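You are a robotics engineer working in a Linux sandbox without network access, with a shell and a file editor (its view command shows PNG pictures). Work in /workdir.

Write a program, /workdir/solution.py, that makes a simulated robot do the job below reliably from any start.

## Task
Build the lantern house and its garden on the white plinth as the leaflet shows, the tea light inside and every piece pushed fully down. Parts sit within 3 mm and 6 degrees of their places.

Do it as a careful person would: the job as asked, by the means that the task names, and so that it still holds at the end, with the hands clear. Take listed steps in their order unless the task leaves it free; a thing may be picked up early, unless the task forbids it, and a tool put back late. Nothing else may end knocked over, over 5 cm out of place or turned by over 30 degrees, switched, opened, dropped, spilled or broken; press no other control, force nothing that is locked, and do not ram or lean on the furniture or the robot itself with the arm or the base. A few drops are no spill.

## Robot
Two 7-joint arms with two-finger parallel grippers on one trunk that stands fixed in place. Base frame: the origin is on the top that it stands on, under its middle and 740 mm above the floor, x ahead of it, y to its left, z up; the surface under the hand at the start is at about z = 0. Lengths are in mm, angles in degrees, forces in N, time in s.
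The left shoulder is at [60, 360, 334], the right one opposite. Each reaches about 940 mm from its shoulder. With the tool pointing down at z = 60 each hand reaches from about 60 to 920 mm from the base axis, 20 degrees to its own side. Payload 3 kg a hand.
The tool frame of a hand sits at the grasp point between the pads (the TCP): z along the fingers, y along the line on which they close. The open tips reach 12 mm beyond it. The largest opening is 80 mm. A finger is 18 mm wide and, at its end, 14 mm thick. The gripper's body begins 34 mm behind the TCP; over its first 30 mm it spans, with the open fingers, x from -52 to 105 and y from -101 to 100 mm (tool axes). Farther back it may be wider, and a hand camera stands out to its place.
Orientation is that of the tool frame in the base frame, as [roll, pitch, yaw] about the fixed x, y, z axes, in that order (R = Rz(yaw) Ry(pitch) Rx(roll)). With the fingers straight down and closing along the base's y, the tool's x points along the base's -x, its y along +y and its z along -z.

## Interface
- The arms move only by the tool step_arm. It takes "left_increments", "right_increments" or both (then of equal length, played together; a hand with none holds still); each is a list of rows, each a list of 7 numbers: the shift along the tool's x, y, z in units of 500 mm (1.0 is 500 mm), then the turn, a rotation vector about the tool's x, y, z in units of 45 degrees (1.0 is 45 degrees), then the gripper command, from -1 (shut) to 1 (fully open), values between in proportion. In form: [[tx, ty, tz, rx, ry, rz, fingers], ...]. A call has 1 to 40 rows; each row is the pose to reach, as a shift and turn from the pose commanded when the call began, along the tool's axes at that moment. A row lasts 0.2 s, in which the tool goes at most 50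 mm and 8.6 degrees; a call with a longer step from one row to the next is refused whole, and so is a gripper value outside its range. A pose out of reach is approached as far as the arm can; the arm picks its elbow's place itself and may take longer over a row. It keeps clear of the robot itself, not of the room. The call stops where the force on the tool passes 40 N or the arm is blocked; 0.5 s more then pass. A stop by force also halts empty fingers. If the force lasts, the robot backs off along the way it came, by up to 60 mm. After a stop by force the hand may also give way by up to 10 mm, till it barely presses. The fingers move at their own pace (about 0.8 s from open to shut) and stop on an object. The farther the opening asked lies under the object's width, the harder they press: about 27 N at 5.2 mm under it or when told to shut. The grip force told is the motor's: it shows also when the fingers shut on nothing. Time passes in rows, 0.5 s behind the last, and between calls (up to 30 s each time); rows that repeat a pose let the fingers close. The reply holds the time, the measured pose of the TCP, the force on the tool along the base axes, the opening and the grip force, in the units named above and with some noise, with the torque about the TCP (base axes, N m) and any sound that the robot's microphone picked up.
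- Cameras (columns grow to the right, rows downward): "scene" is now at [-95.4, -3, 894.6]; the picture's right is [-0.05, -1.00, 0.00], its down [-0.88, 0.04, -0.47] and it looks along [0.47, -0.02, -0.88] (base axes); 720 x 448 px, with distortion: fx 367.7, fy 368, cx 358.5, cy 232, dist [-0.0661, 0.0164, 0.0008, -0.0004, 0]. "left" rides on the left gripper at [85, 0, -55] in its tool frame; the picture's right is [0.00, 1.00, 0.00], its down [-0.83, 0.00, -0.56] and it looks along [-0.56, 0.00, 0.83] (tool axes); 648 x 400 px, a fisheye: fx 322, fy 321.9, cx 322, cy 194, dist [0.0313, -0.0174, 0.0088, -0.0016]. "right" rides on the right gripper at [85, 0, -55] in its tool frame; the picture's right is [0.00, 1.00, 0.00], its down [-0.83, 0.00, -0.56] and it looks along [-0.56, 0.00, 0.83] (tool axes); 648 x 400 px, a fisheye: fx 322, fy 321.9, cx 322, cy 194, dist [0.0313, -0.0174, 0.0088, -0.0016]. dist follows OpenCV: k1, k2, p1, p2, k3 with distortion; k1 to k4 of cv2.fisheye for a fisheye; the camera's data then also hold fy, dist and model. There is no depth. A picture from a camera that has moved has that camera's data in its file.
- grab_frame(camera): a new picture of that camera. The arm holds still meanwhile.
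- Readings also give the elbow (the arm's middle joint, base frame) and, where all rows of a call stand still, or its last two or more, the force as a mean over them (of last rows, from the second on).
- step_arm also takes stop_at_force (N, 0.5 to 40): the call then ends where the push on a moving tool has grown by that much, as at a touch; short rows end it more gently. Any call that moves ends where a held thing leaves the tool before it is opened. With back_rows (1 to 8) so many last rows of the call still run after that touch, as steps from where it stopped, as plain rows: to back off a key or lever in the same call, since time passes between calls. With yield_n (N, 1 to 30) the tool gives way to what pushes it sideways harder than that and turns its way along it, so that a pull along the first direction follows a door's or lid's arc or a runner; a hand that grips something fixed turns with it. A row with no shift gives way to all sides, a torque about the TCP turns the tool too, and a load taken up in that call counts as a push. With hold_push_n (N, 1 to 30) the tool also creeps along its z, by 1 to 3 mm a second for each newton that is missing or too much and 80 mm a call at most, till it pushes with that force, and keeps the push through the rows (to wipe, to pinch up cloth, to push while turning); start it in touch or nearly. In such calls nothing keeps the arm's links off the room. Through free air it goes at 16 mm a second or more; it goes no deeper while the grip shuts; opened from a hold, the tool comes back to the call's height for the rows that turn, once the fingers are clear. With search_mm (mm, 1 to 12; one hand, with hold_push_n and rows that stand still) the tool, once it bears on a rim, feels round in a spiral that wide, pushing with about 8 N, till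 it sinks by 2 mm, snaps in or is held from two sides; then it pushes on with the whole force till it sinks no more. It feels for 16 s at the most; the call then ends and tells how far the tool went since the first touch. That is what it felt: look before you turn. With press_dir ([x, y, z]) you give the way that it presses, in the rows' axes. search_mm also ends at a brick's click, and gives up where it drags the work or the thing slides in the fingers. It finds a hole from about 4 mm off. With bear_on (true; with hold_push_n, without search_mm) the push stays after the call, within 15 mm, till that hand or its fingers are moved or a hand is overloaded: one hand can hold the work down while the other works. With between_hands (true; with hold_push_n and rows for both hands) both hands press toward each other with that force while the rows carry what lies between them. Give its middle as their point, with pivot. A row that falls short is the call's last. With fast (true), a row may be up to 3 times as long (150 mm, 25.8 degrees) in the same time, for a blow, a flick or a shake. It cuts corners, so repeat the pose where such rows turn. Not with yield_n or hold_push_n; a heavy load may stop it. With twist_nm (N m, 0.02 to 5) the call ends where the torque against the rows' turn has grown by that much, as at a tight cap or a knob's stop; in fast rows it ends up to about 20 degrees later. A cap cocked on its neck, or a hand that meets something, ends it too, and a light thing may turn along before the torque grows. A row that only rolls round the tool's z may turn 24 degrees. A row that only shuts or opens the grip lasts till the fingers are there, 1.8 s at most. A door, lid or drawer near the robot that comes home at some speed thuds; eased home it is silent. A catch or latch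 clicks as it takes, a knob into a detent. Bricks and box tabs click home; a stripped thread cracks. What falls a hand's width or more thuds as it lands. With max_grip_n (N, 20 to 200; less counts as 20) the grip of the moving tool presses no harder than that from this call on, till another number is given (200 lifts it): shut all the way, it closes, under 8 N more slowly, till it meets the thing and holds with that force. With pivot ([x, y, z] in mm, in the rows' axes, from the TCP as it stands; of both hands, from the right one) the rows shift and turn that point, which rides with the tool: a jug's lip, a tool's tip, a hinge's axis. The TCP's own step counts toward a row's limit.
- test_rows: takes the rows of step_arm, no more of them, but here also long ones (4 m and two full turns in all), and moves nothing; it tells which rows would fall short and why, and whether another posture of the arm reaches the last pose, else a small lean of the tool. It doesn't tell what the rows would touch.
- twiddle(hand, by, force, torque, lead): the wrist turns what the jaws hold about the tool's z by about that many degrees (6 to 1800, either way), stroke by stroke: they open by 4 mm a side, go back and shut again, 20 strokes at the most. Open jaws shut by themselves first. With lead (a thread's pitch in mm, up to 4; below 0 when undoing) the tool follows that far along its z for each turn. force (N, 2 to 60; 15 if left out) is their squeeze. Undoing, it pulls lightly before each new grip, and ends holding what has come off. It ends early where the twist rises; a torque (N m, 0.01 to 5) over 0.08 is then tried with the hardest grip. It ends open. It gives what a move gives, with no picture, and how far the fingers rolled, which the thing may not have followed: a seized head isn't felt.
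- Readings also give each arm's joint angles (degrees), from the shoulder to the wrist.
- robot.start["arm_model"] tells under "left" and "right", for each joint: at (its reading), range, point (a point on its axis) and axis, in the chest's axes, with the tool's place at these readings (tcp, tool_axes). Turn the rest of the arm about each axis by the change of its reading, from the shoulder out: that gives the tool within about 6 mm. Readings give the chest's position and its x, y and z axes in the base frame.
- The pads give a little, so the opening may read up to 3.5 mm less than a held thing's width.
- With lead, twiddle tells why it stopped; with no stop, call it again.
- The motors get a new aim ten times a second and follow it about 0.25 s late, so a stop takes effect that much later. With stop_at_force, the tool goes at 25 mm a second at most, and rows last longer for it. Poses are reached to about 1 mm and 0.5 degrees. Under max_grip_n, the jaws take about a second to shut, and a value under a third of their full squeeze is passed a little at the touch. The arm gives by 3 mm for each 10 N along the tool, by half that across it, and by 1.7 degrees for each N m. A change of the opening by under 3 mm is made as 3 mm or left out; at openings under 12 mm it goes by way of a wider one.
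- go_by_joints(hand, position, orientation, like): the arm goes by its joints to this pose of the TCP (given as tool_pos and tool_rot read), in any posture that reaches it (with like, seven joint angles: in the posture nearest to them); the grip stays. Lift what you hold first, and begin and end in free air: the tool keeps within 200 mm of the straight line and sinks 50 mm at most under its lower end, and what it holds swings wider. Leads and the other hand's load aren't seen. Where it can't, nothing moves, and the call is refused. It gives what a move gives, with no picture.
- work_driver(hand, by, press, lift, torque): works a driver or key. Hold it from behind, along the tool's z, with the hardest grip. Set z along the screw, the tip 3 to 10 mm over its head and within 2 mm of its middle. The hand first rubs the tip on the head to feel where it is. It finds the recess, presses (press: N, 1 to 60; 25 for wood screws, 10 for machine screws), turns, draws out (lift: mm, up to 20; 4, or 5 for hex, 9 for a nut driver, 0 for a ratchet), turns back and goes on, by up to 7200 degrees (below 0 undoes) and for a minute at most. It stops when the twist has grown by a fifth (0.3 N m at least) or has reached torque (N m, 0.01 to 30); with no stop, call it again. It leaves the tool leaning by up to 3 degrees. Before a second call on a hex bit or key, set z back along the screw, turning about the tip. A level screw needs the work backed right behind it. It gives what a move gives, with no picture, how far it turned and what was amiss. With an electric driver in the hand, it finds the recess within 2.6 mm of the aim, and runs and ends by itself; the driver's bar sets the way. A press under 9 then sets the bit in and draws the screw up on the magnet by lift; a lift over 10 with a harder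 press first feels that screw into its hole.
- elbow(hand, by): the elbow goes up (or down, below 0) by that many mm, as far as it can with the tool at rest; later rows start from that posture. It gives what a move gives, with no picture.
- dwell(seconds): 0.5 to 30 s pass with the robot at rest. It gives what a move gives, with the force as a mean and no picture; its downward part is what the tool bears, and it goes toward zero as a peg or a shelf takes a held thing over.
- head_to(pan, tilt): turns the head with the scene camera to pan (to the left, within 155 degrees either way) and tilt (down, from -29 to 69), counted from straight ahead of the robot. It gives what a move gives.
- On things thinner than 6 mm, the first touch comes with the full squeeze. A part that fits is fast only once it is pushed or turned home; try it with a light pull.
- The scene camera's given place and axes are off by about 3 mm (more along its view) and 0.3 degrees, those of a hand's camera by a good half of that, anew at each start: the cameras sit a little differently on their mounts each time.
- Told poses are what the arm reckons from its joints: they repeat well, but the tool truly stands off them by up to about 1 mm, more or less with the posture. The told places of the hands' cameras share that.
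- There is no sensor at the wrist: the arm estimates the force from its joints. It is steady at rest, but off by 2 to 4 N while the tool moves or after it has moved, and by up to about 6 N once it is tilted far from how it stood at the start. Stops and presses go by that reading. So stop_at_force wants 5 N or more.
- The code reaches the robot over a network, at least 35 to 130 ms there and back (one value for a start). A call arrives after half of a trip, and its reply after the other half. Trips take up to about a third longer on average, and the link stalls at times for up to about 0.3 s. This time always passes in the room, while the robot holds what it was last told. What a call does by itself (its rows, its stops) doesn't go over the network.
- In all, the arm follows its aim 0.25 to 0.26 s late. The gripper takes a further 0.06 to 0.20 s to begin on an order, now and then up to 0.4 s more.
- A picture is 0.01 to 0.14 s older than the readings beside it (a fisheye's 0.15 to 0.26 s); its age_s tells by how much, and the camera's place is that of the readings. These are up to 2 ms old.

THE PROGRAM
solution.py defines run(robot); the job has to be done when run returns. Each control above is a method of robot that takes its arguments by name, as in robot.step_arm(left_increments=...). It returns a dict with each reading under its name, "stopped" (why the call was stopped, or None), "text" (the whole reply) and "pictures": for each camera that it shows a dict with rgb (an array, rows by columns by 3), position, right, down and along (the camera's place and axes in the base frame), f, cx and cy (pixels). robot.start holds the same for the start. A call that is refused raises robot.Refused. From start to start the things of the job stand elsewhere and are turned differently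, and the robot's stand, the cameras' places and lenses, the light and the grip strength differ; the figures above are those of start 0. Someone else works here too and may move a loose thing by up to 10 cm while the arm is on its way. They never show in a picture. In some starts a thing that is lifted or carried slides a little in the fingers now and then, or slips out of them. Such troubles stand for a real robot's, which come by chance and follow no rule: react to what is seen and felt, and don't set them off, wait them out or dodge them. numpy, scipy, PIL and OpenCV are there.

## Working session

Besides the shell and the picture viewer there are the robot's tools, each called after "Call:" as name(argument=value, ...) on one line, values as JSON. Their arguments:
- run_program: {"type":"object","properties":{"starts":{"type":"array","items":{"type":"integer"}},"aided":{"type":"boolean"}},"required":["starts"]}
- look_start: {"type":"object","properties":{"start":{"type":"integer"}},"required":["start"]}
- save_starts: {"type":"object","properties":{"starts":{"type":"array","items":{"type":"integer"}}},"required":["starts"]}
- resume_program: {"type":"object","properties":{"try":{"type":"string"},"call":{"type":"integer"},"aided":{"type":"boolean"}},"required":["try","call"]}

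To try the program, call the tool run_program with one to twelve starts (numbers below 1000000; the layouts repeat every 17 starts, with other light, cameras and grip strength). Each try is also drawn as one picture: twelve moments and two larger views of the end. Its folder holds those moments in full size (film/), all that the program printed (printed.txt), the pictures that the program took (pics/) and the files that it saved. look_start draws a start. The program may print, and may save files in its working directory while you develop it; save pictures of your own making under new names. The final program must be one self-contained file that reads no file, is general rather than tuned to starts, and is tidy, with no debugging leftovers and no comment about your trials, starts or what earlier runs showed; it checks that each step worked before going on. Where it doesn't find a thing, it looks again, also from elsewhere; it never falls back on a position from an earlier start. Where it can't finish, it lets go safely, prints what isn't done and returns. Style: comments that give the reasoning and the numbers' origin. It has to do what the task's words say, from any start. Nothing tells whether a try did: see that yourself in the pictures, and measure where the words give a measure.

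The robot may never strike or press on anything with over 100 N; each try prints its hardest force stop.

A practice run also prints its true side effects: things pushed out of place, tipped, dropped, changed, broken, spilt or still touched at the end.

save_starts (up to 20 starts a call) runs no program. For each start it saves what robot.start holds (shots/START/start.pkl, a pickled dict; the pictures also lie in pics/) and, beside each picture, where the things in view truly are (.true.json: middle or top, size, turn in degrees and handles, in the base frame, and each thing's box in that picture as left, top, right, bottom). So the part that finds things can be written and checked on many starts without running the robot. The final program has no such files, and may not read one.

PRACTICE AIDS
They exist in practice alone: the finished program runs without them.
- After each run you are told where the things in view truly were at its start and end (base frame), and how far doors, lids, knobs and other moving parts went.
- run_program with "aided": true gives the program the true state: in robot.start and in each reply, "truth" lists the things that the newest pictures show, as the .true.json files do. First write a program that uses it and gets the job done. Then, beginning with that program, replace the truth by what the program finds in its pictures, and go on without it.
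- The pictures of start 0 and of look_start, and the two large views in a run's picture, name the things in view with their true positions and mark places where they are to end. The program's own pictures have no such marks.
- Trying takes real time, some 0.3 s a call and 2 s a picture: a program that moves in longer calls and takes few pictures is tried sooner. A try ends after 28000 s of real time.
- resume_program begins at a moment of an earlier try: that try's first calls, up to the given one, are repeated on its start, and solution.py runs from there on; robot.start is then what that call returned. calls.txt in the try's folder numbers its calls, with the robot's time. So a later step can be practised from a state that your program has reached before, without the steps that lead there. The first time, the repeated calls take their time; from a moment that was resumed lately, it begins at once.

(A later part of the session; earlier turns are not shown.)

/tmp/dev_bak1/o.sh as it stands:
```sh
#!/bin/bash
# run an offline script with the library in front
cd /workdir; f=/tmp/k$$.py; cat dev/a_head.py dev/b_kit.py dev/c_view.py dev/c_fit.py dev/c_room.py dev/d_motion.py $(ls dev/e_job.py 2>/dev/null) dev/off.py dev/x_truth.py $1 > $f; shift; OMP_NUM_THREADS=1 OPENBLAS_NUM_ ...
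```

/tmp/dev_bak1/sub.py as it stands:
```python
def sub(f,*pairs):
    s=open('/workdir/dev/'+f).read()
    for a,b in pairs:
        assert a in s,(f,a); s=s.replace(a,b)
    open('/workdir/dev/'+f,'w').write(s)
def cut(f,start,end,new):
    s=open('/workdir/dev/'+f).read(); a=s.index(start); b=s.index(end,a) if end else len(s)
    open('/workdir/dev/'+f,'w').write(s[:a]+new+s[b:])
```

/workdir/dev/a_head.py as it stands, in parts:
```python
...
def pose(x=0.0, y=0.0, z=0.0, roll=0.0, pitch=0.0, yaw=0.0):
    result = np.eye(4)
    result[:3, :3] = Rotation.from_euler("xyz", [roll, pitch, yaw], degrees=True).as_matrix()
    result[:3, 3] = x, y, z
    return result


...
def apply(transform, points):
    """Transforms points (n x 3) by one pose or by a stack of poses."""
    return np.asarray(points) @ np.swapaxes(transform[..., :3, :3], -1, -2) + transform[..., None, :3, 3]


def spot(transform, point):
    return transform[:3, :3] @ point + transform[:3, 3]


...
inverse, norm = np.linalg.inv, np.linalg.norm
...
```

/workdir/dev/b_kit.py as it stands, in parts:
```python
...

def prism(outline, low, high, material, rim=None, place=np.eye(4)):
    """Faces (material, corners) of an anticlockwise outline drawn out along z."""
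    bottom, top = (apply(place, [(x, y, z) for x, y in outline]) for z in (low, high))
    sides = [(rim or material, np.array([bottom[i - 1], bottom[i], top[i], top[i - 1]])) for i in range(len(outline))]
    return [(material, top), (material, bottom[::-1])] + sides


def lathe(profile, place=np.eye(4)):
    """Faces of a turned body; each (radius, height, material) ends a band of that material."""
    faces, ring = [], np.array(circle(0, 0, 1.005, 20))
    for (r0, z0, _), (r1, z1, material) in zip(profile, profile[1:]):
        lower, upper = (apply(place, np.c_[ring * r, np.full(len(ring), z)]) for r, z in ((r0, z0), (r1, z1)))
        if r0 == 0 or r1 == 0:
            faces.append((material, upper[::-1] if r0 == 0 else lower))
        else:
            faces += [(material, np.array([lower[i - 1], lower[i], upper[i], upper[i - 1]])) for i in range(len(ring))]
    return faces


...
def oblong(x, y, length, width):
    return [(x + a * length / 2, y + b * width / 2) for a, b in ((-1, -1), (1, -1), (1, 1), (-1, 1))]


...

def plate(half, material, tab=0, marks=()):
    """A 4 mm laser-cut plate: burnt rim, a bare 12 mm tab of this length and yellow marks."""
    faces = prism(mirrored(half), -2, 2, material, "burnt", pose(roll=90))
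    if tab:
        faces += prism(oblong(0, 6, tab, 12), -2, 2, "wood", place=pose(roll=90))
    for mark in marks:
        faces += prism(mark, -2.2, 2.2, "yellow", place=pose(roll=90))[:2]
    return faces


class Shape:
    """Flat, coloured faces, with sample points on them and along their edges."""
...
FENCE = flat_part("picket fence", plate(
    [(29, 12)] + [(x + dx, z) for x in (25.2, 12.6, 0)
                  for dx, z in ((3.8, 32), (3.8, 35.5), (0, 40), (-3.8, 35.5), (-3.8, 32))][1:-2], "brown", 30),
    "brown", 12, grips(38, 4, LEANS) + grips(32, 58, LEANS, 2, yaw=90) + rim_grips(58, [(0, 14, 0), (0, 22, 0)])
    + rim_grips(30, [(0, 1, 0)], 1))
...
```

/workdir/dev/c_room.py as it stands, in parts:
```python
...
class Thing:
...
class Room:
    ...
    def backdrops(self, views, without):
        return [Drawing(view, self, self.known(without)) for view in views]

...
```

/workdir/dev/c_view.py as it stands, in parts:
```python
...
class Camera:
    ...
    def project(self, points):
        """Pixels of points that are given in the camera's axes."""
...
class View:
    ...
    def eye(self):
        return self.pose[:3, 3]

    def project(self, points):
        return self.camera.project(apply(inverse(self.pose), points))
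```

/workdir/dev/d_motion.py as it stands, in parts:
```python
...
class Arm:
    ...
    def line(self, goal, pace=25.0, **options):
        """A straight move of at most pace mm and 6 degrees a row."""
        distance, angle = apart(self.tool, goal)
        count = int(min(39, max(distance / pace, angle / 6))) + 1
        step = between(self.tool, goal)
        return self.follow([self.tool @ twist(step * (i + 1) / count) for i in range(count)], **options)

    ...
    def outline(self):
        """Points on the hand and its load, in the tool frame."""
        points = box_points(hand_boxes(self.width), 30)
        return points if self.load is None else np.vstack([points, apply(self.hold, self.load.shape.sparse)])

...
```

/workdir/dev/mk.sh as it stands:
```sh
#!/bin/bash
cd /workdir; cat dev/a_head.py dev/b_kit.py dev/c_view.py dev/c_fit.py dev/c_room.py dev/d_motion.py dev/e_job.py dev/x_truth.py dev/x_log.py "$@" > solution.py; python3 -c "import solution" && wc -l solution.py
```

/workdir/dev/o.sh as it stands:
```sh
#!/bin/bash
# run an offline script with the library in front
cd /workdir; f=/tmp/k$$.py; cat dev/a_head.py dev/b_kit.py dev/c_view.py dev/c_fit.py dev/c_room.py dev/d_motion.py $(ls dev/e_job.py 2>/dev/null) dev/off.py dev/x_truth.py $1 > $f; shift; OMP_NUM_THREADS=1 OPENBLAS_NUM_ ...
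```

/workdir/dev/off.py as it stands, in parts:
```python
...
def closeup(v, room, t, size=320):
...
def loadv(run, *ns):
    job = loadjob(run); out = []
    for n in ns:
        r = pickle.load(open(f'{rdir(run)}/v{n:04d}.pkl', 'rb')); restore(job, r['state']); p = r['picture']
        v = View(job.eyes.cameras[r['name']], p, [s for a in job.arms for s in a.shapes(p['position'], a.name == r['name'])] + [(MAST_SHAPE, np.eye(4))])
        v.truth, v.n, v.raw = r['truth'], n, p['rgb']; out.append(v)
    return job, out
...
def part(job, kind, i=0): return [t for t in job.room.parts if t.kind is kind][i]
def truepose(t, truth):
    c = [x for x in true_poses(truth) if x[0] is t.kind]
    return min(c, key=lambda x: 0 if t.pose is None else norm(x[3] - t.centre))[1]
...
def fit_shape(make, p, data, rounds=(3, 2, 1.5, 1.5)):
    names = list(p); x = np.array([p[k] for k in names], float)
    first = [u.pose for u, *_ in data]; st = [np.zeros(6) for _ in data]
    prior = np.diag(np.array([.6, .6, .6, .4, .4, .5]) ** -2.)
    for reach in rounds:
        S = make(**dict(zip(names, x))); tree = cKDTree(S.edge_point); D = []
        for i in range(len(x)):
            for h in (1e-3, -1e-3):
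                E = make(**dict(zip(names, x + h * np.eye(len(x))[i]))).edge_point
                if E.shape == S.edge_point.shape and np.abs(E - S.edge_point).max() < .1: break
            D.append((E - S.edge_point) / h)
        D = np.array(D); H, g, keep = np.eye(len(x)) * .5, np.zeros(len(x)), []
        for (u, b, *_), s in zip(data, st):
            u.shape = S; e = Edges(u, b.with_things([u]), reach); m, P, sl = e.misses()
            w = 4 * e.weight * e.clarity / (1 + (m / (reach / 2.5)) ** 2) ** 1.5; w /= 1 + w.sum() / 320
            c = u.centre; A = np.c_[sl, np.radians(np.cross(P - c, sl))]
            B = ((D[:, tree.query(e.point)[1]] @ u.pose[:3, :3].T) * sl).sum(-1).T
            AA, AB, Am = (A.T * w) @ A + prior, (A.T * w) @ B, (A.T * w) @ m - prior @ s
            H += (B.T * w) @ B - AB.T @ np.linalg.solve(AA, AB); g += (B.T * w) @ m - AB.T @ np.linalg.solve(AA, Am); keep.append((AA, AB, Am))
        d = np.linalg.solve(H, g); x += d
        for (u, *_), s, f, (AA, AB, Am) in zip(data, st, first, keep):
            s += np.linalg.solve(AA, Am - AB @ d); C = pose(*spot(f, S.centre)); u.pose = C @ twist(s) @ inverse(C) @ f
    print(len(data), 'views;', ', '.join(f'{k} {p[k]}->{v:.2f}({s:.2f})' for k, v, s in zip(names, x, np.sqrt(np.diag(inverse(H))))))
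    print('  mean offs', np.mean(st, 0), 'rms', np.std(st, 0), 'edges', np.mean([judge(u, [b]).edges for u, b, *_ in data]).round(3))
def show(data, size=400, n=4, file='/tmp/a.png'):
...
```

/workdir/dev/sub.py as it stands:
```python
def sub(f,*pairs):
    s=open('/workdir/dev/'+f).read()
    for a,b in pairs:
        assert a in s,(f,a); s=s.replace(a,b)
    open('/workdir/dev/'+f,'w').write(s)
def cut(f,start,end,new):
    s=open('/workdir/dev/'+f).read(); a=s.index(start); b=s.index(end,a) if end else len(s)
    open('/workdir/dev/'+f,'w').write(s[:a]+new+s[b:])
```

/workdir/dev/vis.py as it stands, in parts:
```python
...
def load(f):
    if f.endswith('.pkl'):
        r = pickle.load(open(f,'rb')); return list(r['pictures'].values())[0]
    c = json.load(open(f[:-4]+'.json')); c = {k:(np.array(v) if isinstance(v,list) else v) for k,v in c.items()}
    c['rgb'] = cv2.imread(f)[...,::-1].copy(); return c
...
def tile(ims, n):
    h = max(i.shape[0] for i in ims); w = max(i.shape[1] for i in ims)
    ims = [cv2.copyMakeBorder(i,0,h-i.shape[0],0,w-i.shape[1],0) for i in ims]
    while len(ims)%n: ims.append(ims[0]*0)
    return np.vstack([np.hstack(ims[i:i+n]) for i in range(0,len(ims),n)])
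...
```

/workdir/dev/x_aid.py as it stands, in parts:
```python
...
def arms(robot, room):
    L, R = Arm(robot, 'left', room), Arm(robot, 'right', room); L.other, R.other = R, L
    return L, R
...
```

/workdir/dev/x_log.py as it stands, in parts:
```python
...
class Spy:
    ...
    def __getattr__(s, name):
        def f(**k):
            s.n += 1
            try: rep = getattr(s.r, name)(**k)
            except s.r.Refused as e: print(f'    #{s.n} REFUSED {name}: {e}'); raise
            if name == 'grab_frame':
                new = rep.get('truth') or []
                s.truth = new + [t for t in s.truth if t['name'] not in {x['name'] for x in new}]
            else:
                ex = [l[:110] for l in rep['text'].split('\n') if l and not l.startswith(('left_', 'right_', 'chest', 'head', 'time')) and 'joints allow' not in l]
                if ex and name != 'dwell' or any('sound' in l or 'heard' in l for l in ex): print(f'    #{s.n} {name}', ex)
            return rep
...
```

Call:
run_program(starts=[0,1], aided=true)

```text
start 0: the program ran to its end; ended at 1162 s after 635 calls; force stops 0; side effects: none; picture: runs/021_start0/film.png
truly, at the start (base frame, mm): house plinth middle [409.0, 40.0, 11.0], turned -89.0 degrees; battery tea light middle [175.0, 249.0, 19.0], turned 171.0 degrees; door gable middle [440.0, 295.0, 62.0], turned -90.0 degrees; window gable middle [505.0, 295.0, 62.0], turned -90.0 degrees; side wall middle [310.0, 295.0, 36.0], turned -90.0 degrees; dark fir half middle [375.0, 425.0, 47.0], turned -90.0 degrees; pale fir half middle [440.0, -335.0, 48.0], turned -90.0 degrees; picket fence middle [310.0, -335.0, 28.0], turned -90.0 degrees; side wall middle [375.0, 295.0, 36.0], turned -90.0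 degrees; dark fir half middle [440.0, 425.0, 47.0], turned -90.0 degrees; pale fir half middle [500.0, -335.0, 48.0], turned -90.0 degrees; picket fence middle [370.0, -335.0, 28.0], turned -90.0 degrees; house roof middle [429.0, -200.0, 41.0], turned 50.0 degrees; brick chimney middle [314.0, -252.0, 30.0], turned -168.0 degrees; wooden snowman middle [317.0, -137.0, 42.0], turned 46.0 degrees; house leaflet middle [630.0, 45.0, 133.0], turned -90.0 degrees
truly, at the end (base frame, mm): house plinth middle [409.0, 40.0, 11.0], turned -89.0 degrees; door gable middle [395.0, 40.0, 60.0], turned -89.0 degrees; window gable middle [467.0, 42.0, 60.0], turned 91.0 degrees; side wall middle [432.0, 1.0, 46.0], turned -178.0 degrees; dark fir half middle [452.0, -61.0, 45.0], turned -89.0 degrees; pale fir half middle [452.0, -61.0, 58.0], turned 2.0 degrees; picket fence middle [516.0, 7.0, 2.0], turned 86.0 degrees; side wall middle [431.0, 81.0, 46.0], turned -178.0 degrees; dark fir half middle [447.0, 144.0, 45.0], turned -89.0 degrees; pale fir half middle [447.0, 144.0, 58.0], turned -179.0 degrees; picket fence middle [370.0, -335.0, 28.0], turned -90.0 degrees; house roof middle [432.0, 41.0, 103.0], turned 92.0 degrees; brick chimney middle [432.0, 41.0, 134.0], turned -88.0 degrees; wooden snowman middle [317.0, -137.0, 42.0], turned 46.0 degrees; parts board middle [380.0, 350.0, 10.0], turned -90.0 degrees; parts board middle [380.0, -260.0, 10.0], turned -90.0 degrees
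the chimney has moved.
the picket fence is not to be made out in the fingers.
the picket fence is not to be made out in the fingers.
the picket fence is not to be made out in the fingers.
the picket fence is not to be made out in the fingers.
the picket fence is not to be made out in the fingers.
Stopped, as the picket fence is not to be made out in the fingers. Not done: picket fence, picket fence, snowman.

start 1: the program ran to its end; ended at 1289 s after 717 calls; force stops 1, the hardest at 40 N; side effects: none; picture: runs/021_start1/film.png
truly, at the start (base frame, mm): house plinth middle [293.0, -21.0, 11.0], turned 1.0 degrees; battery tea light middle [218.0, 243.0, 24.0], turned 114.0 degrees; door gable middle [440.0, 245.0, 62.0], turned -90.0 degrees; window gable middle [505.0, 245.0, 62.0], turned -90.0 degrees; side wall middle [310.0, 245.0, 36.0], turned -90.0 degrees; dark fir half middle [375.0, 375.0, 47.0], turned -90.0 degrees; pale fir half middle [440.0, -385.0, 48.0], turned -90.0 degrees; picket fence middle [310.0, -385.0, 28.0], turned -90.0 degrees; side wall middle [375.0, 245.0, 36.0], turned -90.0 degrees; dark fir half middle [440.0, 375.0, 47.0], turned -90.0 degrees; pale fir half middle [500.0, -385.0, 48.0], turned -90.0 degrees; picket fence middle [370.0, -385.0, 28.0], turned -90.0 degrees; house roof middle [440.0, -260.0, 41.0], turned -90.0 degrees; brick chimney middle [551.0, -341.0, 12.0], turned -122.0 degrees; wooden snowman middle [334.0, -150.0, 13.0], turned -21.0 degrees; house leaflet middle [630.0, -5.0, 133.0], turned -90.0 degrees
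truly, at the end (base frame, mm): house plinth middle [293.0, -21.0, 11.0], turned 1.0 degrees; door gable middle [294.0, -35.0, 60.0], turned -179.0 degrees; window gable middle [292.0, 37.0, 60.0], turned 1.0 degrees; side wall middle [333.0, 2.0, 46.0], turned -89.0 degrees; dark fir half middle [395.0, 21.0, 45.0], turned 1.0 degrees; pale fir half middle [395.0, 21.0, 58.0], turned -89.0 degrees; picket fence middle [141.0, 148.0, 2.0], turned -179.0 degrees; side wall middle [253.0, 0.0, 46.0], turned -89.0 degrees; dark fir half middle [191.0, 17.0, 45.0], turned -179.0 degrees; pale fir half middle [191.0, 16.0, 58.0], turned -89.0 degrees; picket fence middle [370.0, -385.0, 28.0], turned -90.0 degrees; house roof middle [293.0, 1.0, 103.0], turned -178.0 degrees; brick chimney middle [293.0, 1.0, 134.0], turned -178.0 degrees; wooden snowman middle [334.0, -150.0, 13.0], turned -21.0 degrees; parts board middle [380.0, -310.0, 10.0], turned -90.0 degrees; parts board middle [381.0, 300.0, 10.0], turned -90.0 degrees
the tea light has moved.
the left arm did not arrive (stopped (left hand): the held thing left the
there was no room to grip the chimney.
there was no room to grip the chimney.
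the picket fence is not to be made out in the fingers.
the picket fence is not to be made out in the fingers.
Stopped, as the picket fence is not to be made out in the fingers. Not done: picket fence, picket fence, snowman.
```

```bash
cd /workdir; grep -v "^      #" runs/021_start1/log.txt | sed -n '/left the tool/,/== .* picket/p' | cut -c1-175 | grep -v "dark fir\|side wall\|roof" | head -70; grep -A12 "== .*picket" runs/021_start1/log.txt | head -14 | cut -c1-175
```

```text
    #269 go_by_joints ['heard: thud', 'stopped (left hand): the held thing left the tool; the commanded pose is now the measured one']
Trying again, as the left arm did not arrive (stopped (left hand): the held thing left the tool; the commanded pose is now the measured one).
  plan 1.5 ('left', 4, 24, 0, 2) 0.2s
  #297 take w 3.2 [s0.97 c0.98 g0.88 e0.85]
== #317 chimney t=582.4 cpu=126
  locate* chimney [323, 326] True [s0.84 c0.89 g0.84 e0.82] [ 550.7 -340.7   11.7] yaw 149 lean 88 TRUE d [-0.3  0.3 -0.3] tilt 88 [6.1 5.5 5.5] 2.2s
  locate chimney [323, 326] True [s0.85 c0.89 g0.85 e0.82] [ 550.7 -340.7   11.6] yaw 149 lean 88 TRUE d [-0.3  0.3 -0.4] tilt 88 [6.1] 0.1s
  plan inf None 0.1s
  #326 drag 6.8 ('right', array([ 555.4, -343.5,   34.8]), array([ 605.4, -343.5,   34.8])) 0.4s
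    #330 step_arm ['stopped in row 12 (right hand): the force on the tool changed by as much as was asked; the commanded pose now ']
    #331 step_arm ['stops so far: 1, the hardest at 40 N', 'stopped in row 3 (right hand): the force on the tool passed its limit at 40 N (the readings are from after the']
    #332 step_arm ['stops so far: 1, the hardest at 40 N']
Trying again, as there was no room to grip the chimney.
== #332 chimney t=609.6 cpu=131
    #333 step_arm ['stops so far: 1, the hardest at 40 N']
    #334 go_by_joints ['stops so far: 1, the hardest at 40 N']
    #337 go_by_joints ['stops so far: 1, the hardest at 40 N']
    #340 go_by_joints ['stops so far: 1, the hardest at 40 N']
  locate* chimney [339, 342] True [s0.87 c0.89 g0.85 e0.84] [ 552.5 -340.5   11.5] yaw 147 lean 88 TRUE d [ 0.5  0.5 -0.5] tilt 88 [6.1 6.1 5.5] 2.0s
  locate chimney [339, 342] True [s0.86 c0.89 g0.85 e0.84] [ 552.5 -340.5   11.5] yaw 147 lean 88 TRUE d [ 0.5  0.5 -0.5] tilt 88 [6.2] 0.1s
  plan inf None 0.1s
  #342 drag 7.0 ('right', array([ 555.2, -329.4,   35.1]), array([ 605.2, -329.4,   35.1])) 0.4s
    #343 step_arm ['stops so far: 1, the hardest at 40 N']
    #344 go_by_joints ['stops so far: 1, the hardest at 40 N']
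    #345 step_arm ['stops so far: 1, the hardest at 40 N']
    #346 step_arm ['stops so far: 1, the hardest at 40 N', 'stopped in row 11 (right hand): the force on the tool changed by as much as was asked; the commanded pose now ']
    #347 step_arm ['stops so far: 1, the hardest at 40 N']
    #348 step_arm ['stops so far: 1, the hardest at 40 N']
Trying again, as there was no room to grip the chimney.
== #348 chimney t=643.3 cpu=136
    #349 step_arm ['stops so far: 1, the hardest at 40 N']
    #350 go_by_joints ['stops so far: 1, the hardest at 40 N']
  ALARM chimney [352] TRUE d [-29.5   6.5  -0.5] tilt 88
    #353 go_by_joints ['stops so far: 1, the hardest at 40 N']
    #356 go_by_joints ['stops so far: 1, the hardest at 40 N']
  locate* chimney [355, 358] True [s0.86 c0.85 g0.81 e0.82] [ 581.9 -346.6   11.5] yaw 156 lean 88 TRUE d [-0.1  0.4 -0.5] tilt 88 [5.9 5.8 5.1] 2.2s
  locate chimney [355, 358] True [s0.87 c0.85 g0.81 e0.82] [ 581.9 -346.5   11.3] yaw 156 lean 88 TRUE d [-0.1  0.5 -0.7] tilt 88 [5.9] 0.1s
    #359 go_by_joints ['stops so far: 1, the hardest at 40 N']
    #362 go_by_joints ['stops so far: 1, the hardest at 40 N']
    #363 go_by_joints ['stops so far: 1, the hardest at 40 N']
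  locate* chimney [361, 365] True [s0.80 c0.84 g0.77 e0.79] [ 582.3 -346.6   12.2] yaw 156 lean 88 TRUE d [0.3 0.4 0.2] tilt 88 [5.8 5.8 5. ] 2.0s
  locate chimney [361, 365] True [s0.81 c0.85 g0.78 e0.79] [ 582.3 -346.6   12.2] yaw 156 lean 88 TRUE d [0.3 0.4 0.2] tilt 88 [5.8] 0.1s
  pass 18.3 ('left', array([ 390., -160.,  230.]), 25, 30) 0.1s
  pass 11.0 ('left', array([320.,   0., 300.]), 25, 0) 0.1s
  pass 12.3 ('left', array([390., -80., 300.]), 25, 15) 0.2s
  plan 23.0 ('right', 22, 42, 90, 2) 2.7s
    #366 step_arm ['stops so far: 1, the hardest at 40 N']
    #367 go_by_joints ['stops so far: 1, the hardest at 40 N']
    #368 go_by_joints ['stops so far: 1, the hardest at 40 N']
    #369 step_arm ['stops so far: 1, the hardest at 40 N']
  locate chimney [361, 365, 371] True [s0.80 c0.85 g0.79 e0.79] [ 582.1 -346.6   11.7] yaw 156 lean 88 TRUE d [ 0.1  0.4 -0.3] tilt 88 [5.7] 0.2s
    #372 step_arm ['stops so far: 1, the hardest at 40 N']
    #373 step_arm ['stops so far: 1, the hardest at 40 N']
    #374 step_arm ['stops so far: 1, the hardest at 40 N']
  #374 take w 21.8 [s0.60 c0.86 g0.81 e0.76]
    #375 step_arm ['stops so far: 1, the hardest at 40 N']
    #376 step_arm ['stops so far: 1, the hardest at 40 N']
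  pass 9.1 ('left', array([390.,  80., 170.]), 25, 0) 0.2s
    #377 go_by_joints ['stops so far: 1, the hardest at 40 N']
    #378 go_by_joints ['stops so far: 1, the hardest at 40 N']
    #379 step_arm ['stops so far: 1, the hardest at 40 N']
    #380 go_by_joints ['stops so far: 1, the hardest at 40 N']
    #381 step_arm ['stops so far: 1, the hardest at 40 N']
  hold chimney [383, 384] [s0.70 c0.87 g0.12 e0.83] [ 0.4 -0.4 -0.8 -0.   0.   0.1] w 21.8 TRUE d [ 0.6 -0.1  0.4] tilt 45
    #385 step_arm ['stops so far: 1, the hardest at 40 N']
    #386 step_arm ['stops so far: 1, the hardest at 40 N']
    #387 step_arm ['stops so far: 1, the hardest at 40 N']
  #387 take w 24.1 [s0.60 c0.86 g0.81 e0.76]
    #388 step_arm ['stops so far: 1, the hardest at 40 N']
    #389 step_arm ['stops so far: 1, the hardest at 40 N']
== #558 picket fence t=999.6 cpu=185
    #559 step_arm ['stops so far: 1, the hardest at 40 N']
    #560 go_by_joints ['stops so far: 1, the hardest at 40 N']
    #561 go_by_joints ['stops so far: 1, the hardest at 40 N']
    #564 go_by_joints ['stops so far: 1, the hardest at 40 N']
  locate picket fence [566] False [s0.89 c0.75 g0.23 e0.80] [ -0.2  -4.9   2.1 -15.7  -0.1  -0.6] 1.5 TRUE d [0.4 0.2 1.2] tilt 0 dyaw -0.8
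    #569 go_by_joints ['stops so far: 1, the hardest at 40 N']
    #572 go_by_joints ['stops so far: 1, the hardest at 40 N']
  locate picket fence [568, 571, 574] False [s0.98 c0.67 g0.09 e0.65] [ -0.3  -5.6   3.1 -14.5  -0.   -0.2] 2.6 TRUE d [1.6 0.7 2.2] tilt 0 dyaw -0.4
    #575 go_by_joints ['stops so far: 1, the hardest at 40 N']
    #578 go_by_joints ['stops so far: 1, the hardest at 40 N']
  locate* picket fence [577, 580] True [s0.85 c0.78 g0.22 e0.68] [ 311.6 -384.7   30. ] yaw 90 lean 3 TRUE d [1.6 0.3 2. ] tilt 0 dyaw 0.5 [3.9 3.8 3.8] 6.3s
  locate picket fence [577, 580] True [s0.98 c0.70 g0.00 e0.60] [ 314.9 -385.2   31.1] yaw 91 lean 14 TRUE d [ 4.9 -0.2  3.1] tilt 0 dyaw 0.8 [3.2 3. ] 0.3s
--
```

```bash
cd /workdir && sed -n '327,333p;345,349p' runs/021_start1/calls.txt | cut -c1-300; L() { grep -v "^      #\|stops so far" runs/$1/log.txt; }; L 021_start1 | sed -n '/left the tool/,/== .* roof/p' | cut -c1-175 | head -30; L 021_start0 | sed -n '/== .* pale/,$p' | cut -c1-175 | head -34
```

```text
327 601.9 s step_arm
328 603.2 s go_by_joints
329 604.1 s step_arm
330 607.1 s step_arm
331 608.3 s step_arm
332 609.6 s step_arm
333 610.6 s step_arm
345 633.6 s step_arm
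346 636.4 s step_arm
347 642.0 s step_arm
348 643.3 s step_arm
349 645.7 s step_arm
    #269 go_by_joints ['heard: thud', 'stopped (left hand): the held thing left the tool; the commanded pose is now the measured one']
Trying again, as the left arm did not arrive (stopped (left hand): the held thing left the tool; the commanded pose is now the measured one).
== #269 roof t=497.7 cpu=114
== #398 pale fir half t=719.8 cpu=115
  locate pale fir half [405] False [s0.91 c0.83 g0.67 e0.75] [-0.4  2.9  0.2 -0.3  0.4  4.4] 3.1 TRUE d [-0.4  0.9  0.1] tilt 0 dyaw 4.5
  locate pale fir half [407, 410, 413] True [s0.91 c0.86 g0.67 e0.74] [-0.1 -0.   1.1 -0.1  0.   0.3] 1.1 TRUE d [0.8 1.  0.8] tilt 0 dyaw 0.4
  plan 3.3 ('right', 31.4, 51.4, 0, 2) 0.9s
  #421 take w 30.7 [s0.92 c0.91 g0.79 e0.91]
  hold pale fir half [428, 429] [s0.96 c0.89 g0.74 e0.82] [-1.4 -0.1  0.4 -0.1  0.4  0.5] w 30.7 TRUE d [0.9 1.4 0. ] tilt 0 dyaw 0.1
  confirm pale fir half [438, 439] True [s0.93 c0.81 g0.63 e0.88] [ 0.4 -0.2  0.2  0.1 -0.1 -0. ] 0.4 TRUE d [0.8 1.2 0.2] tilt 0 dyaw -0.7
== #440 pale fir half t=789.7 cpu=123
  locate pale fir half [447] True [s0.92 c0.86 g0.76 e0.72] [0.1 1.9 1.3 3.  0.  0.4] 1.3 TRUE d [0.7 0.9 1.3] tilt 0 dyaw 0.4
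  plan 2.8 ('right', 31.4, 51.4, 0, 2) 0.8s
  #455 take w 30.6 [s0.92 c0.90 g0.85 e0.94]
  hold pale fir half [464, 465] [s0.97 c0.90 g0.86 e0.81] [0.3 0.  1.  0.  0.3 0.2] w 30.6 TRUE d [ 0.3  0.4 -0.5] tilt 0 dyaw 0.1
  confirm pale fir half [474, 475] True [s0.93 c0.85 g0.71 e0.85] [ 0.3  0.7  0.3  0.1 -0.   0. ] 0.8 TRUE d [0.8 0.7 0.4] tilt 0 dyaw 0.3
== #476 picket fence t=847.7 cpu=129
  locate picket fence [484] False [s0.97 c0.72 g0.17 e0.90] [  0.   -6.    2.3 -18.7  -0.3  -0.4] 1.3 TRUE d [0.9 1.1 1.1] tilt 0 dyaw -0.4
  locate picket fence [487, 490, 493] True [s0.81 c0.79 g0.37 e0.68] [-0.3 -1.2  1.5 -2.9  0.1 -0.1] 1.5 TRUE d [0.8 0.5 1. ] tilt 0 dyaw -0.2
  plan 17.9 ('right', 58, 78, 30, 2) 4.6s
  #501 take w 57.6 [s0.84 c0.75 g0.35 e0.51]
    #508 REFUSED go_by_joints: it found no way there; nothing moved
REFUSED right [-37.9  60.2  97.1 141.  -48.8  82.6 -37.1] [ -34.9   84.9   93.4  150.8 -112.    99.6  113. ] [ -9.8 -40.7  -7.4 145.5  -4.9  75.    0.6]
  hold picket fence [514, 515] [s0.99 c0.75 g0.53 e0.48] [ 0.8  1.1  0.2 -1.  -3.3 -1.2] w 57.6 TRUE d [0.  0.6 0.9] tilt 4 dyaw 1.5
Trying again, as the picket fence is not to be made out in the fingers.
== #515 picket fence t=929.1 cpu=151
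  hold picket fence [524, 525] [s0.99 c0.73 g0.51 e0.44] [ 0.8  1.  -0.2 -0.8 -2.9  0.4] w 57.6 TRUE d [0.4 0.9 1.1] tilt 4 dyaw 0.5
Trying again, as the picket fence is not to be made out in the fingers.
== #525 picket fence t=948.1 cpu=154
  hold picket fence [534, 535] [s0.98 c0.74 g0.54 e0.44] [  2.5   1.1   0.4  -0.2 -10.3   1. ] w 57.6 TRUE d [-0.5  0.8  0.5] tilt 4 dyaw -0.4
Trying again, as the picket fence is not to be made out in the fingers.
== #535 picket fence t=966.7 cpu=157
  hold picket fence [544, 545] [s0.99 c0.74 g0.54 e0.44] [ 1.   1.  -0.2 -1.1 -3.4 -0.9] w 57.6 TRUE d [-0.7  0.5  0.6] tilt 4 dyaw 1.7
Trying again, as the picket fence is not to be made out in the fingers.
== #545 picket fence t=985.8 cpu=161
  hold picket fence [554, 555] [s0.99 c0.70 g0.49 e0.51] [ 0.5  0.8  0.1 -0.9 -5.7 -0.8] w 57.6 TRUE d [0.8 1.3 1. ] tilt 4 dyaw 1.6
Trying again, as the picket fence is not to be made out in the fingers.
```

```bash
cd /workdir && cat > /tmp/t.py <<'EOF'
ims=[]
for run,ns in (('021_start0',(484,487,490,493)),('021_start1',(566,568,571,574))):
    job,V=loadv(run,*ns); t=part(job,FENCE); T=truepose(t,V[0].truth)
    for v in V:
        s=np.sign(spot(inverse(T),v.eye)[1])
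        X,Z=np.meshgrid(np.arange(-36,36,1/6),np.arange(46,0,-1/6))
        P=apply(T,np.stack([X,0*X+2*s,Z],-1).reshape(-1,3)); px=v.project(P).reshape(*X.shape,2)
        im=cv2.remap(np.clip(255*(v.rgb/160)**0.7,0,255).astype(np.uint8)[...,::-1],np.float32(px),None,cv2.INTER_CUBIC)
        for z in (12,20,30,40): cv2.line(im,(0,(46-z)*6),(14,(46-z)*6),(0,255,0),1)
        for x in (-29,0,29): cv2.line(im,((x+36)*6,0),((x+36)*6,12),(0,255,0),1)
        ims.append(im)
job,V=loadv('021_start0',514,515,524,525)
for v in V:
    t=job.arms[1].load; ims.append(cv2.resize(closeup(v,job.room,t,432)[0][78:354],(432,276)))
cv2.imwrite('/tmp/a.png',tile(ims,3))
EOF
dev/o.sh /tmp/t.py
```

```text
(no output)
```

View /tmp/a.png

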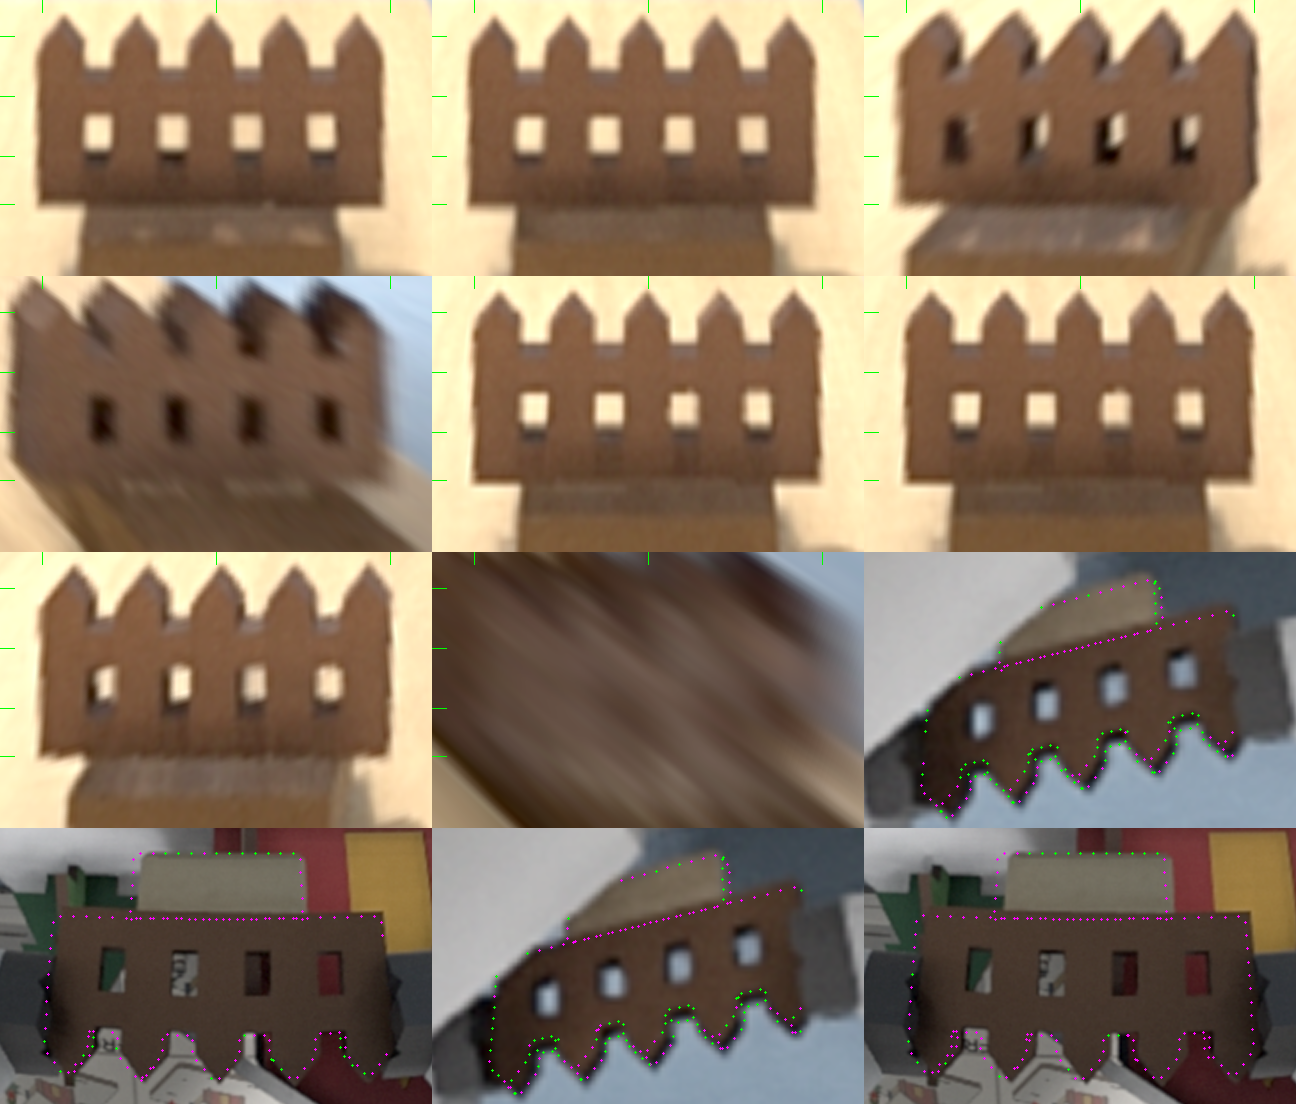

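```bash
cd /workdir && cat > /tmp/ed.py <<'EOF'
from sub import *
sub('off.py',("AA, AB, Am = (A.T * w) @ A + prior,","prior = np.diag(np.array(getattr(u, 'prior', [.6, .6, .6, .4, .4, .5])) ** -2.)\n            AA, AB, Am = (A.T * w) @ A + prior,"))
sub('x_log.py',("'head', 'time'))","'head', 'time', 'stops so'))"))
EOF
PYTHONPATH=dev python3 /tmp/ed.py; cat > /tmp/t.py <<'EOF'
def faces(pitch,w,z1,z2,z3,z4,tip,tab):
    xs=(2*pitch,pitch,0)
    low=[(xs[0]+w,12)]+[(x+dx,z) for x in xs for dx,z in ((w,z1),(w,z2),(-w,z2),(-w,z1))][1:-2]
    up=[(xs[0]+w,z2)]+[(x+dx,z) for x in xs for dx,z in ((w,z3),(w,z4),(0,tip),(-w,z4),(-w,z3))][1:-2]
    return plate(low,'brown',tab)+plate(up,'brown')
make=lambda **k: Shape(faces(**k))
p=dict(pitch=12.3,w=3.8,z1=18,z2=26.7,z3=31,z4=35.5,tip=40,tab=30)
FENCE.shape=make(**p)
data=[]
for run,ns in (('021_start0',(484,487,490,493,515,514,525,535)),('021_start1',(566,568,571,577,580))):
    for n in ns:
        job,(v,)=loadv(run,n); t=part(job,FENCE); u=Thing(FENCE); T=truepose(t,v.truth); v.camera=copy.copy(v.camera)
        u.pose=T
        if t.held:
            u.pose=pose(*spot(T,u.shape.centre)-t.centre)@t.pose; u.prior=[.7,.7,.7,3,3,3]
        data.append((u,job.room.backdrops([v],[t])[0],run,n))
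fit_shape(make,p,data,(6,4,3,2,1.5,1.5))
show(data[:8],320)
EOF
dev/o.sh /tmp/t.py;  grep -v "^      #\|stops so far" runs/021_start1/log.txt | sed -n '/== .* pale/,$p' | cut -c1-175 | head -30
```

```text
13 views; pitch 12.3->12.52(0.02), w 3.8->4.09(0.02), z1 18->18.92(0.05), z2 26.7->26.86(0.08), z3 31->32.97(0.06), z4 35.5->37.10(0.10), tip 40->42.26(0.09), tab 30->29.86(0.13)
  mean offs [ 0.41  0.55 -0.15  0.17 -0.72 -0.33] rms [0.29 0.48 0.26 0.45 1.68 0.51] edges 0.702
== #487 pale fir half t=885.8 cpu=171
  locate pale fir half [495] True [s0.92 c0.88 g0.71 e0.93] [-0.3 -0.6  2.2  0.6 -0.3  0.3] 2.5 TRUE d [ 2.2 -0.3  2.1] tilt 0 dyaw 0.1
  plan 2.5 ('right', 31.4, 51.4, 0, 2) 0.4s
  #503 take w 30.7 [s0.92 c0.91 g0.82 e0.90]
  hold pale fir half [511, 512] [s0.97 c0.87 g0.77 e0.88] [-1.3 -0.2  1.6  0.6  0.2  0. ] w 30.7 TRUE d [ 0.3  0.2 -0.3] tilt 1 dyaw 0.2
  confirm pale fir half [521, 522] True [s0.93 c0.85 g0.70 e0.83] [-0.2 -0.7  0.  -0.4 -0.1 -0.2] 0.5 TRUE d [ 0.7 -0.   0.1] tilt 1 dyaw -0.1
== #523 pale fir half t=942.8 cpu=177
  locate pale fir half [530] True [s0.91 c0.87 g0.78 e0.74] [-0.1  2.   1.4  3.   0.1 -0.5] 1.4 TRUE d [0.5 0.5 1.3] tilt 0 dyaw -0.5
  plan 6.9 ('right', 31.4, 51.4, 15, 2) 3.2s
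  #538 take w 30.7 [s0.86 c0.86 g0.67 e0.94]
  hold pale fir half [546, 547] [s0.94 c0.86 g0.64 e0.86] [-1.3  0.8  1.8 -0.   0.2 -0. ] w 30.7 TRUE d [ 1.2  0.5 -0.2] tilt 0 dyaw 0.2
  confirm pale fir half [556, 557] True [s0.89 c0.64 g0.36 e0.84] [-0.   0.5  1.1 -0.1 -0.1  0.7] 1.2 TRUE d [-0.1  1.2  1.2] tilt 0 dyaw 0.8
== #558 picket fence t=999.6 cpu=185
  locate picket fence [566] False [s0.89 c0.75 g0.23 e0.80] [ -0.2  -4.9   2.1 -15.7  -0.1  -0.6] 1.5 TRUE d [0.4 0.2 1.2] tilt 0 dyaw -0.8
  locate picket fence [568, 571, 574] False [s0.98 c0.67 g0.09 e0.65] [ -0.3  -5.6   3.1 -14.5  -0.   -0.2] 2.6 TRUE d [1.6 0.7 2.2] tilt 0 dyaw -0.4
  locate* picket fence [577, 580] True [s0.85 c0.78 g0.22 e0.68] [ 311.6 -384.7   30. ] yaw 90 lean 3 TRUE d [1.6 0.3 2. ] tilt 0 dyaw 0.5 [3.9 3.8 3.8] 6.3s
  locate picket fence [577, 580] True [s0.98 c0.70 g0.00 e0.60] [ 314.9 -385.2   31.1] yaw 91 lean 14 TRUE d [ 4.9 -0.2  3.1] tilt 0 dyaw 0.8 [3.2 3. ] 0.3s
  plan 13.5 ('right', 58, 78, 30, 2) 3.9s
  locate picket fence [577, 580, 585] True [s0.98 c0.68 g0.08 e0.67] [ 311.8 -384.7   30.5] yaw 90 lean 15 TRUE d [1.8 0.3 2.5] tilt 0 dyaw 0.5 [3.4 3.4] 0.6s
  #588 take w 57.7 [s0.98 c0.62 g0.13 e0.69]
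  hold picket fence [595, 596] [s0.98 c0.84 g0.46 e0.52] [  1.   -0.4   0.2   1.1 -15.2  -0.2] w 57.7 TRUE d [ 0.2 -0.3  1.6] tilt 15 dyaw 0.4
Trying again, as the picket fence is not to be made out in the fingers.
== #596 picket fence t=1073.4 cpu=212
  hold picket fence [605, 606] [s0.98 c0.82 g0.46 e0.53] [  0.4   0.1   0.6   1.  -14.8   0.1] w 57.7 TRUE d [0.2 0.3 1.4] tilt 15 dyaw -0.4
Trying again, as the picket fence is not to be made out in the fingers.
== #606 picket fence t=1090.3 cpu=215
  hold picket fence [615, 616] [s0.98 c0.83 g0.45 e0.52] [  0.9  -0.    0.5   1.  -15.2  -0.5] w 57.7 TRUE d [ 0.7 -0.   1.6] tilt 15 dyaw 0.3
Trying again, as the picket fence is not to be made out in the fingers.
== #616 picket fence t=1107.2 cpu=218
  hold picket fence [625, 626] [s0.98 c0.85 g0.47 e0.51] [  0.7  -0.1   0.3   1.2 -15.3  -0.1] w 57.7 TRUE d [0.4 0.3 0.9] tilt 15 dyaw 0.2
```

View /tmp/a.png

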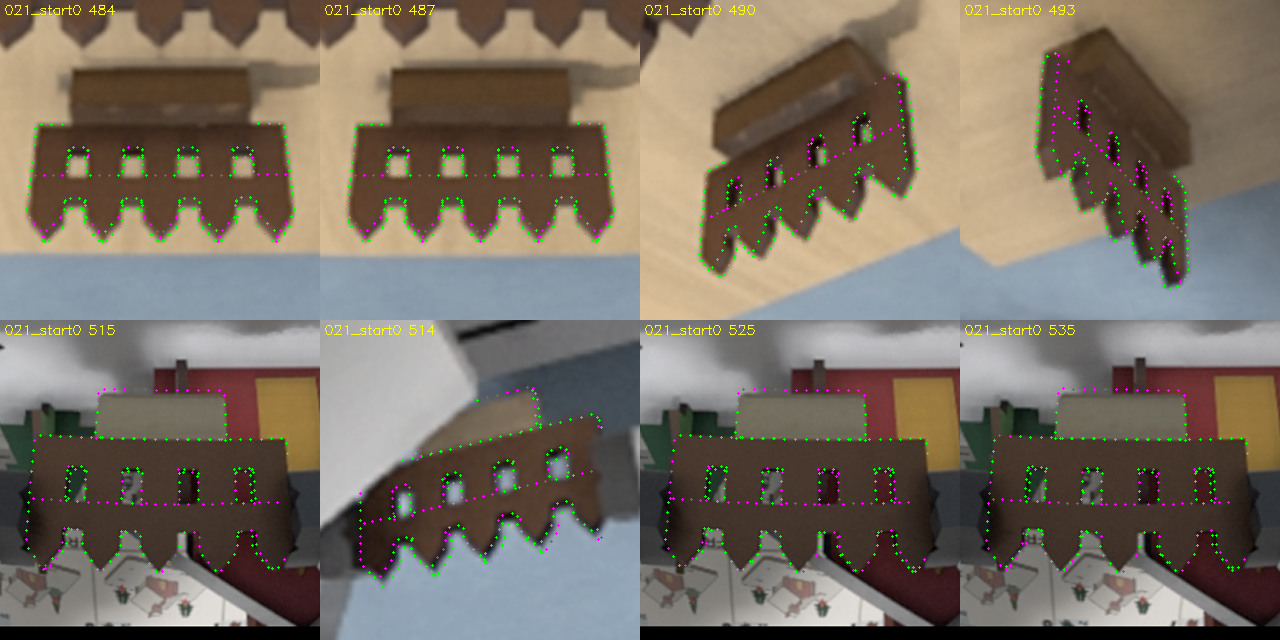

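```bash
cd /workdir && cat > /tmp/ed.py <<'EOF'
from sub import *
cut('b_kit.py','def prism(','def lathe(','''def prism(outline, low, high, material, rim=None, place=np.eye(4)):
    """Faces (material, corners) of an anticlockwise outline drawn out along z. A slit to a hole has no sides."""
    bottom, top = (apply(place, [(x, y, z) for x, y in outline]) for z in (low, high))
    strokes = [(outline[i - 1], outline[i]) for i in range(len(outline))]
    sides = [(rim or material, np.array([bottom[i - 1], bottom[i], top[i], top[i - 1]]))
             for i, stroke in enumerate(strokes) if stroke[::-1] not in strokes]
    return [(material, top), (material, bottom[::-1])] + sides


''')
sub('b_kit.py',('def plate(half, material, tab=0, marks=()):','def plate(half, material, tab=0, marks=(), rim="burnt"):'),('material, "burnt", pose(roll=90))','material, rim, pose(roll=90))'))
EOF
PYTHONPATH=dev python3 /tmp/ed.py; cat > /tmp/t.py <<'EOF'
def faces(pitch,w,z0,z1,z2,z3,z4,tip,tab,t0,rim):
    out=[(2*pitch+w,z0)]
    for x in (2*pitch,pitch):
        a,b=x-w,x-pitch+w
        out+=[(x+w,z4),(x,tip),(a,z4),(a,z3),(a,z2),(a,z1),(b,z1),(b,z2),(a,z2),(a,z3),(b,z3)]
    out+=[(w,z4),(0,tip)]
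    return plate(out,'brown',rim=rim)+prism(oblong(0,(t0+z0)/2,tab,z0-t0),-2,2,'wood',place=pose(roll=90))
for rim in ('burnt','brown'):
  make=lambda **k: Shape(faces(rim=rim,**k))
  p=dict(pitch=12.5,w=4,z0=12,z1=18,z2=26,z3=31,z4=35,tip=40,tab=30,t0=0)
  FENCE.shape=make(**p)
  data=[]
  for run,ns in (('021_start0',(484,490,515,514,493,525,487)),('021_start1',(566,571,577,580,595,596))):
    for n in ns:
        job,(v,)=loadv(run,n); t=part(job,FENCE); u=Thing(FENCE); T=truepose(t,v.truth); v.camera=copy.copy(v.camera)
        u.pose=T
        if t.held:
            R=job.arms[1].tool; u.pose=R@pose(pitch=-15 if n>590 else -3.5)@inverse(R)@t.pose
            u.pose=pose(*spot(T,u.shape.centre)-u.centre)@u.pose; u.prior=[.7,.7,.7,1,1,1]
        data.append((u,job.room.backdrops([v],[t])[0],run,n))
  fit_shape(make,p,data,(4,3,2,1.5,1.5))
show(data[:4]+data[-4:],320)
EOF
dev/o.sh /tmp/t.py; python3 -c "
import json
for t in json.load(open('/workdir/shots/0/pics/000_scene.true.json')): print({k:t[k] for k in ('name','size') if k in t})" 2>&1 | sort -u | head -20
```

```text
13 views; pitch 12.5->12.53(0.02), w 4->4.06(0.02), z0 12->11.83(0.21), z1 18->18.72(0.20), z2 26->26.77(0.20), z3 31->32.77(0.20), z4 35->36.85(0.21), tip 40->42.01(0.20), tab 30->30.00(0.13), t0 0->0.82(0.23)
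  mean offs [ 0.34  0.42  0.02  0.08 -0.   -0.09] rms [0.33 0.49 0.28 0.3  0.32 0.29] edges 0.725
13 views; pitch 12.5->12.53(0.02), w 4->4.05(0.02), z0 12->11.85(0.21), z1 18->18.78(0.21), z2 26->26.74(0.20), z3 31->32.75(0.20), z4 35->36.80(0.21), tip 40->41.98(0.20), tab 30->30.03(0.13), t0 0->0.87(0.23)
  mean offs [ 0.34  0.45  0.02  0.13  0.04 -0.12] rms [0.32 0.49 0.29 0.3  0.35 0.24] edges 0.828
{}
```

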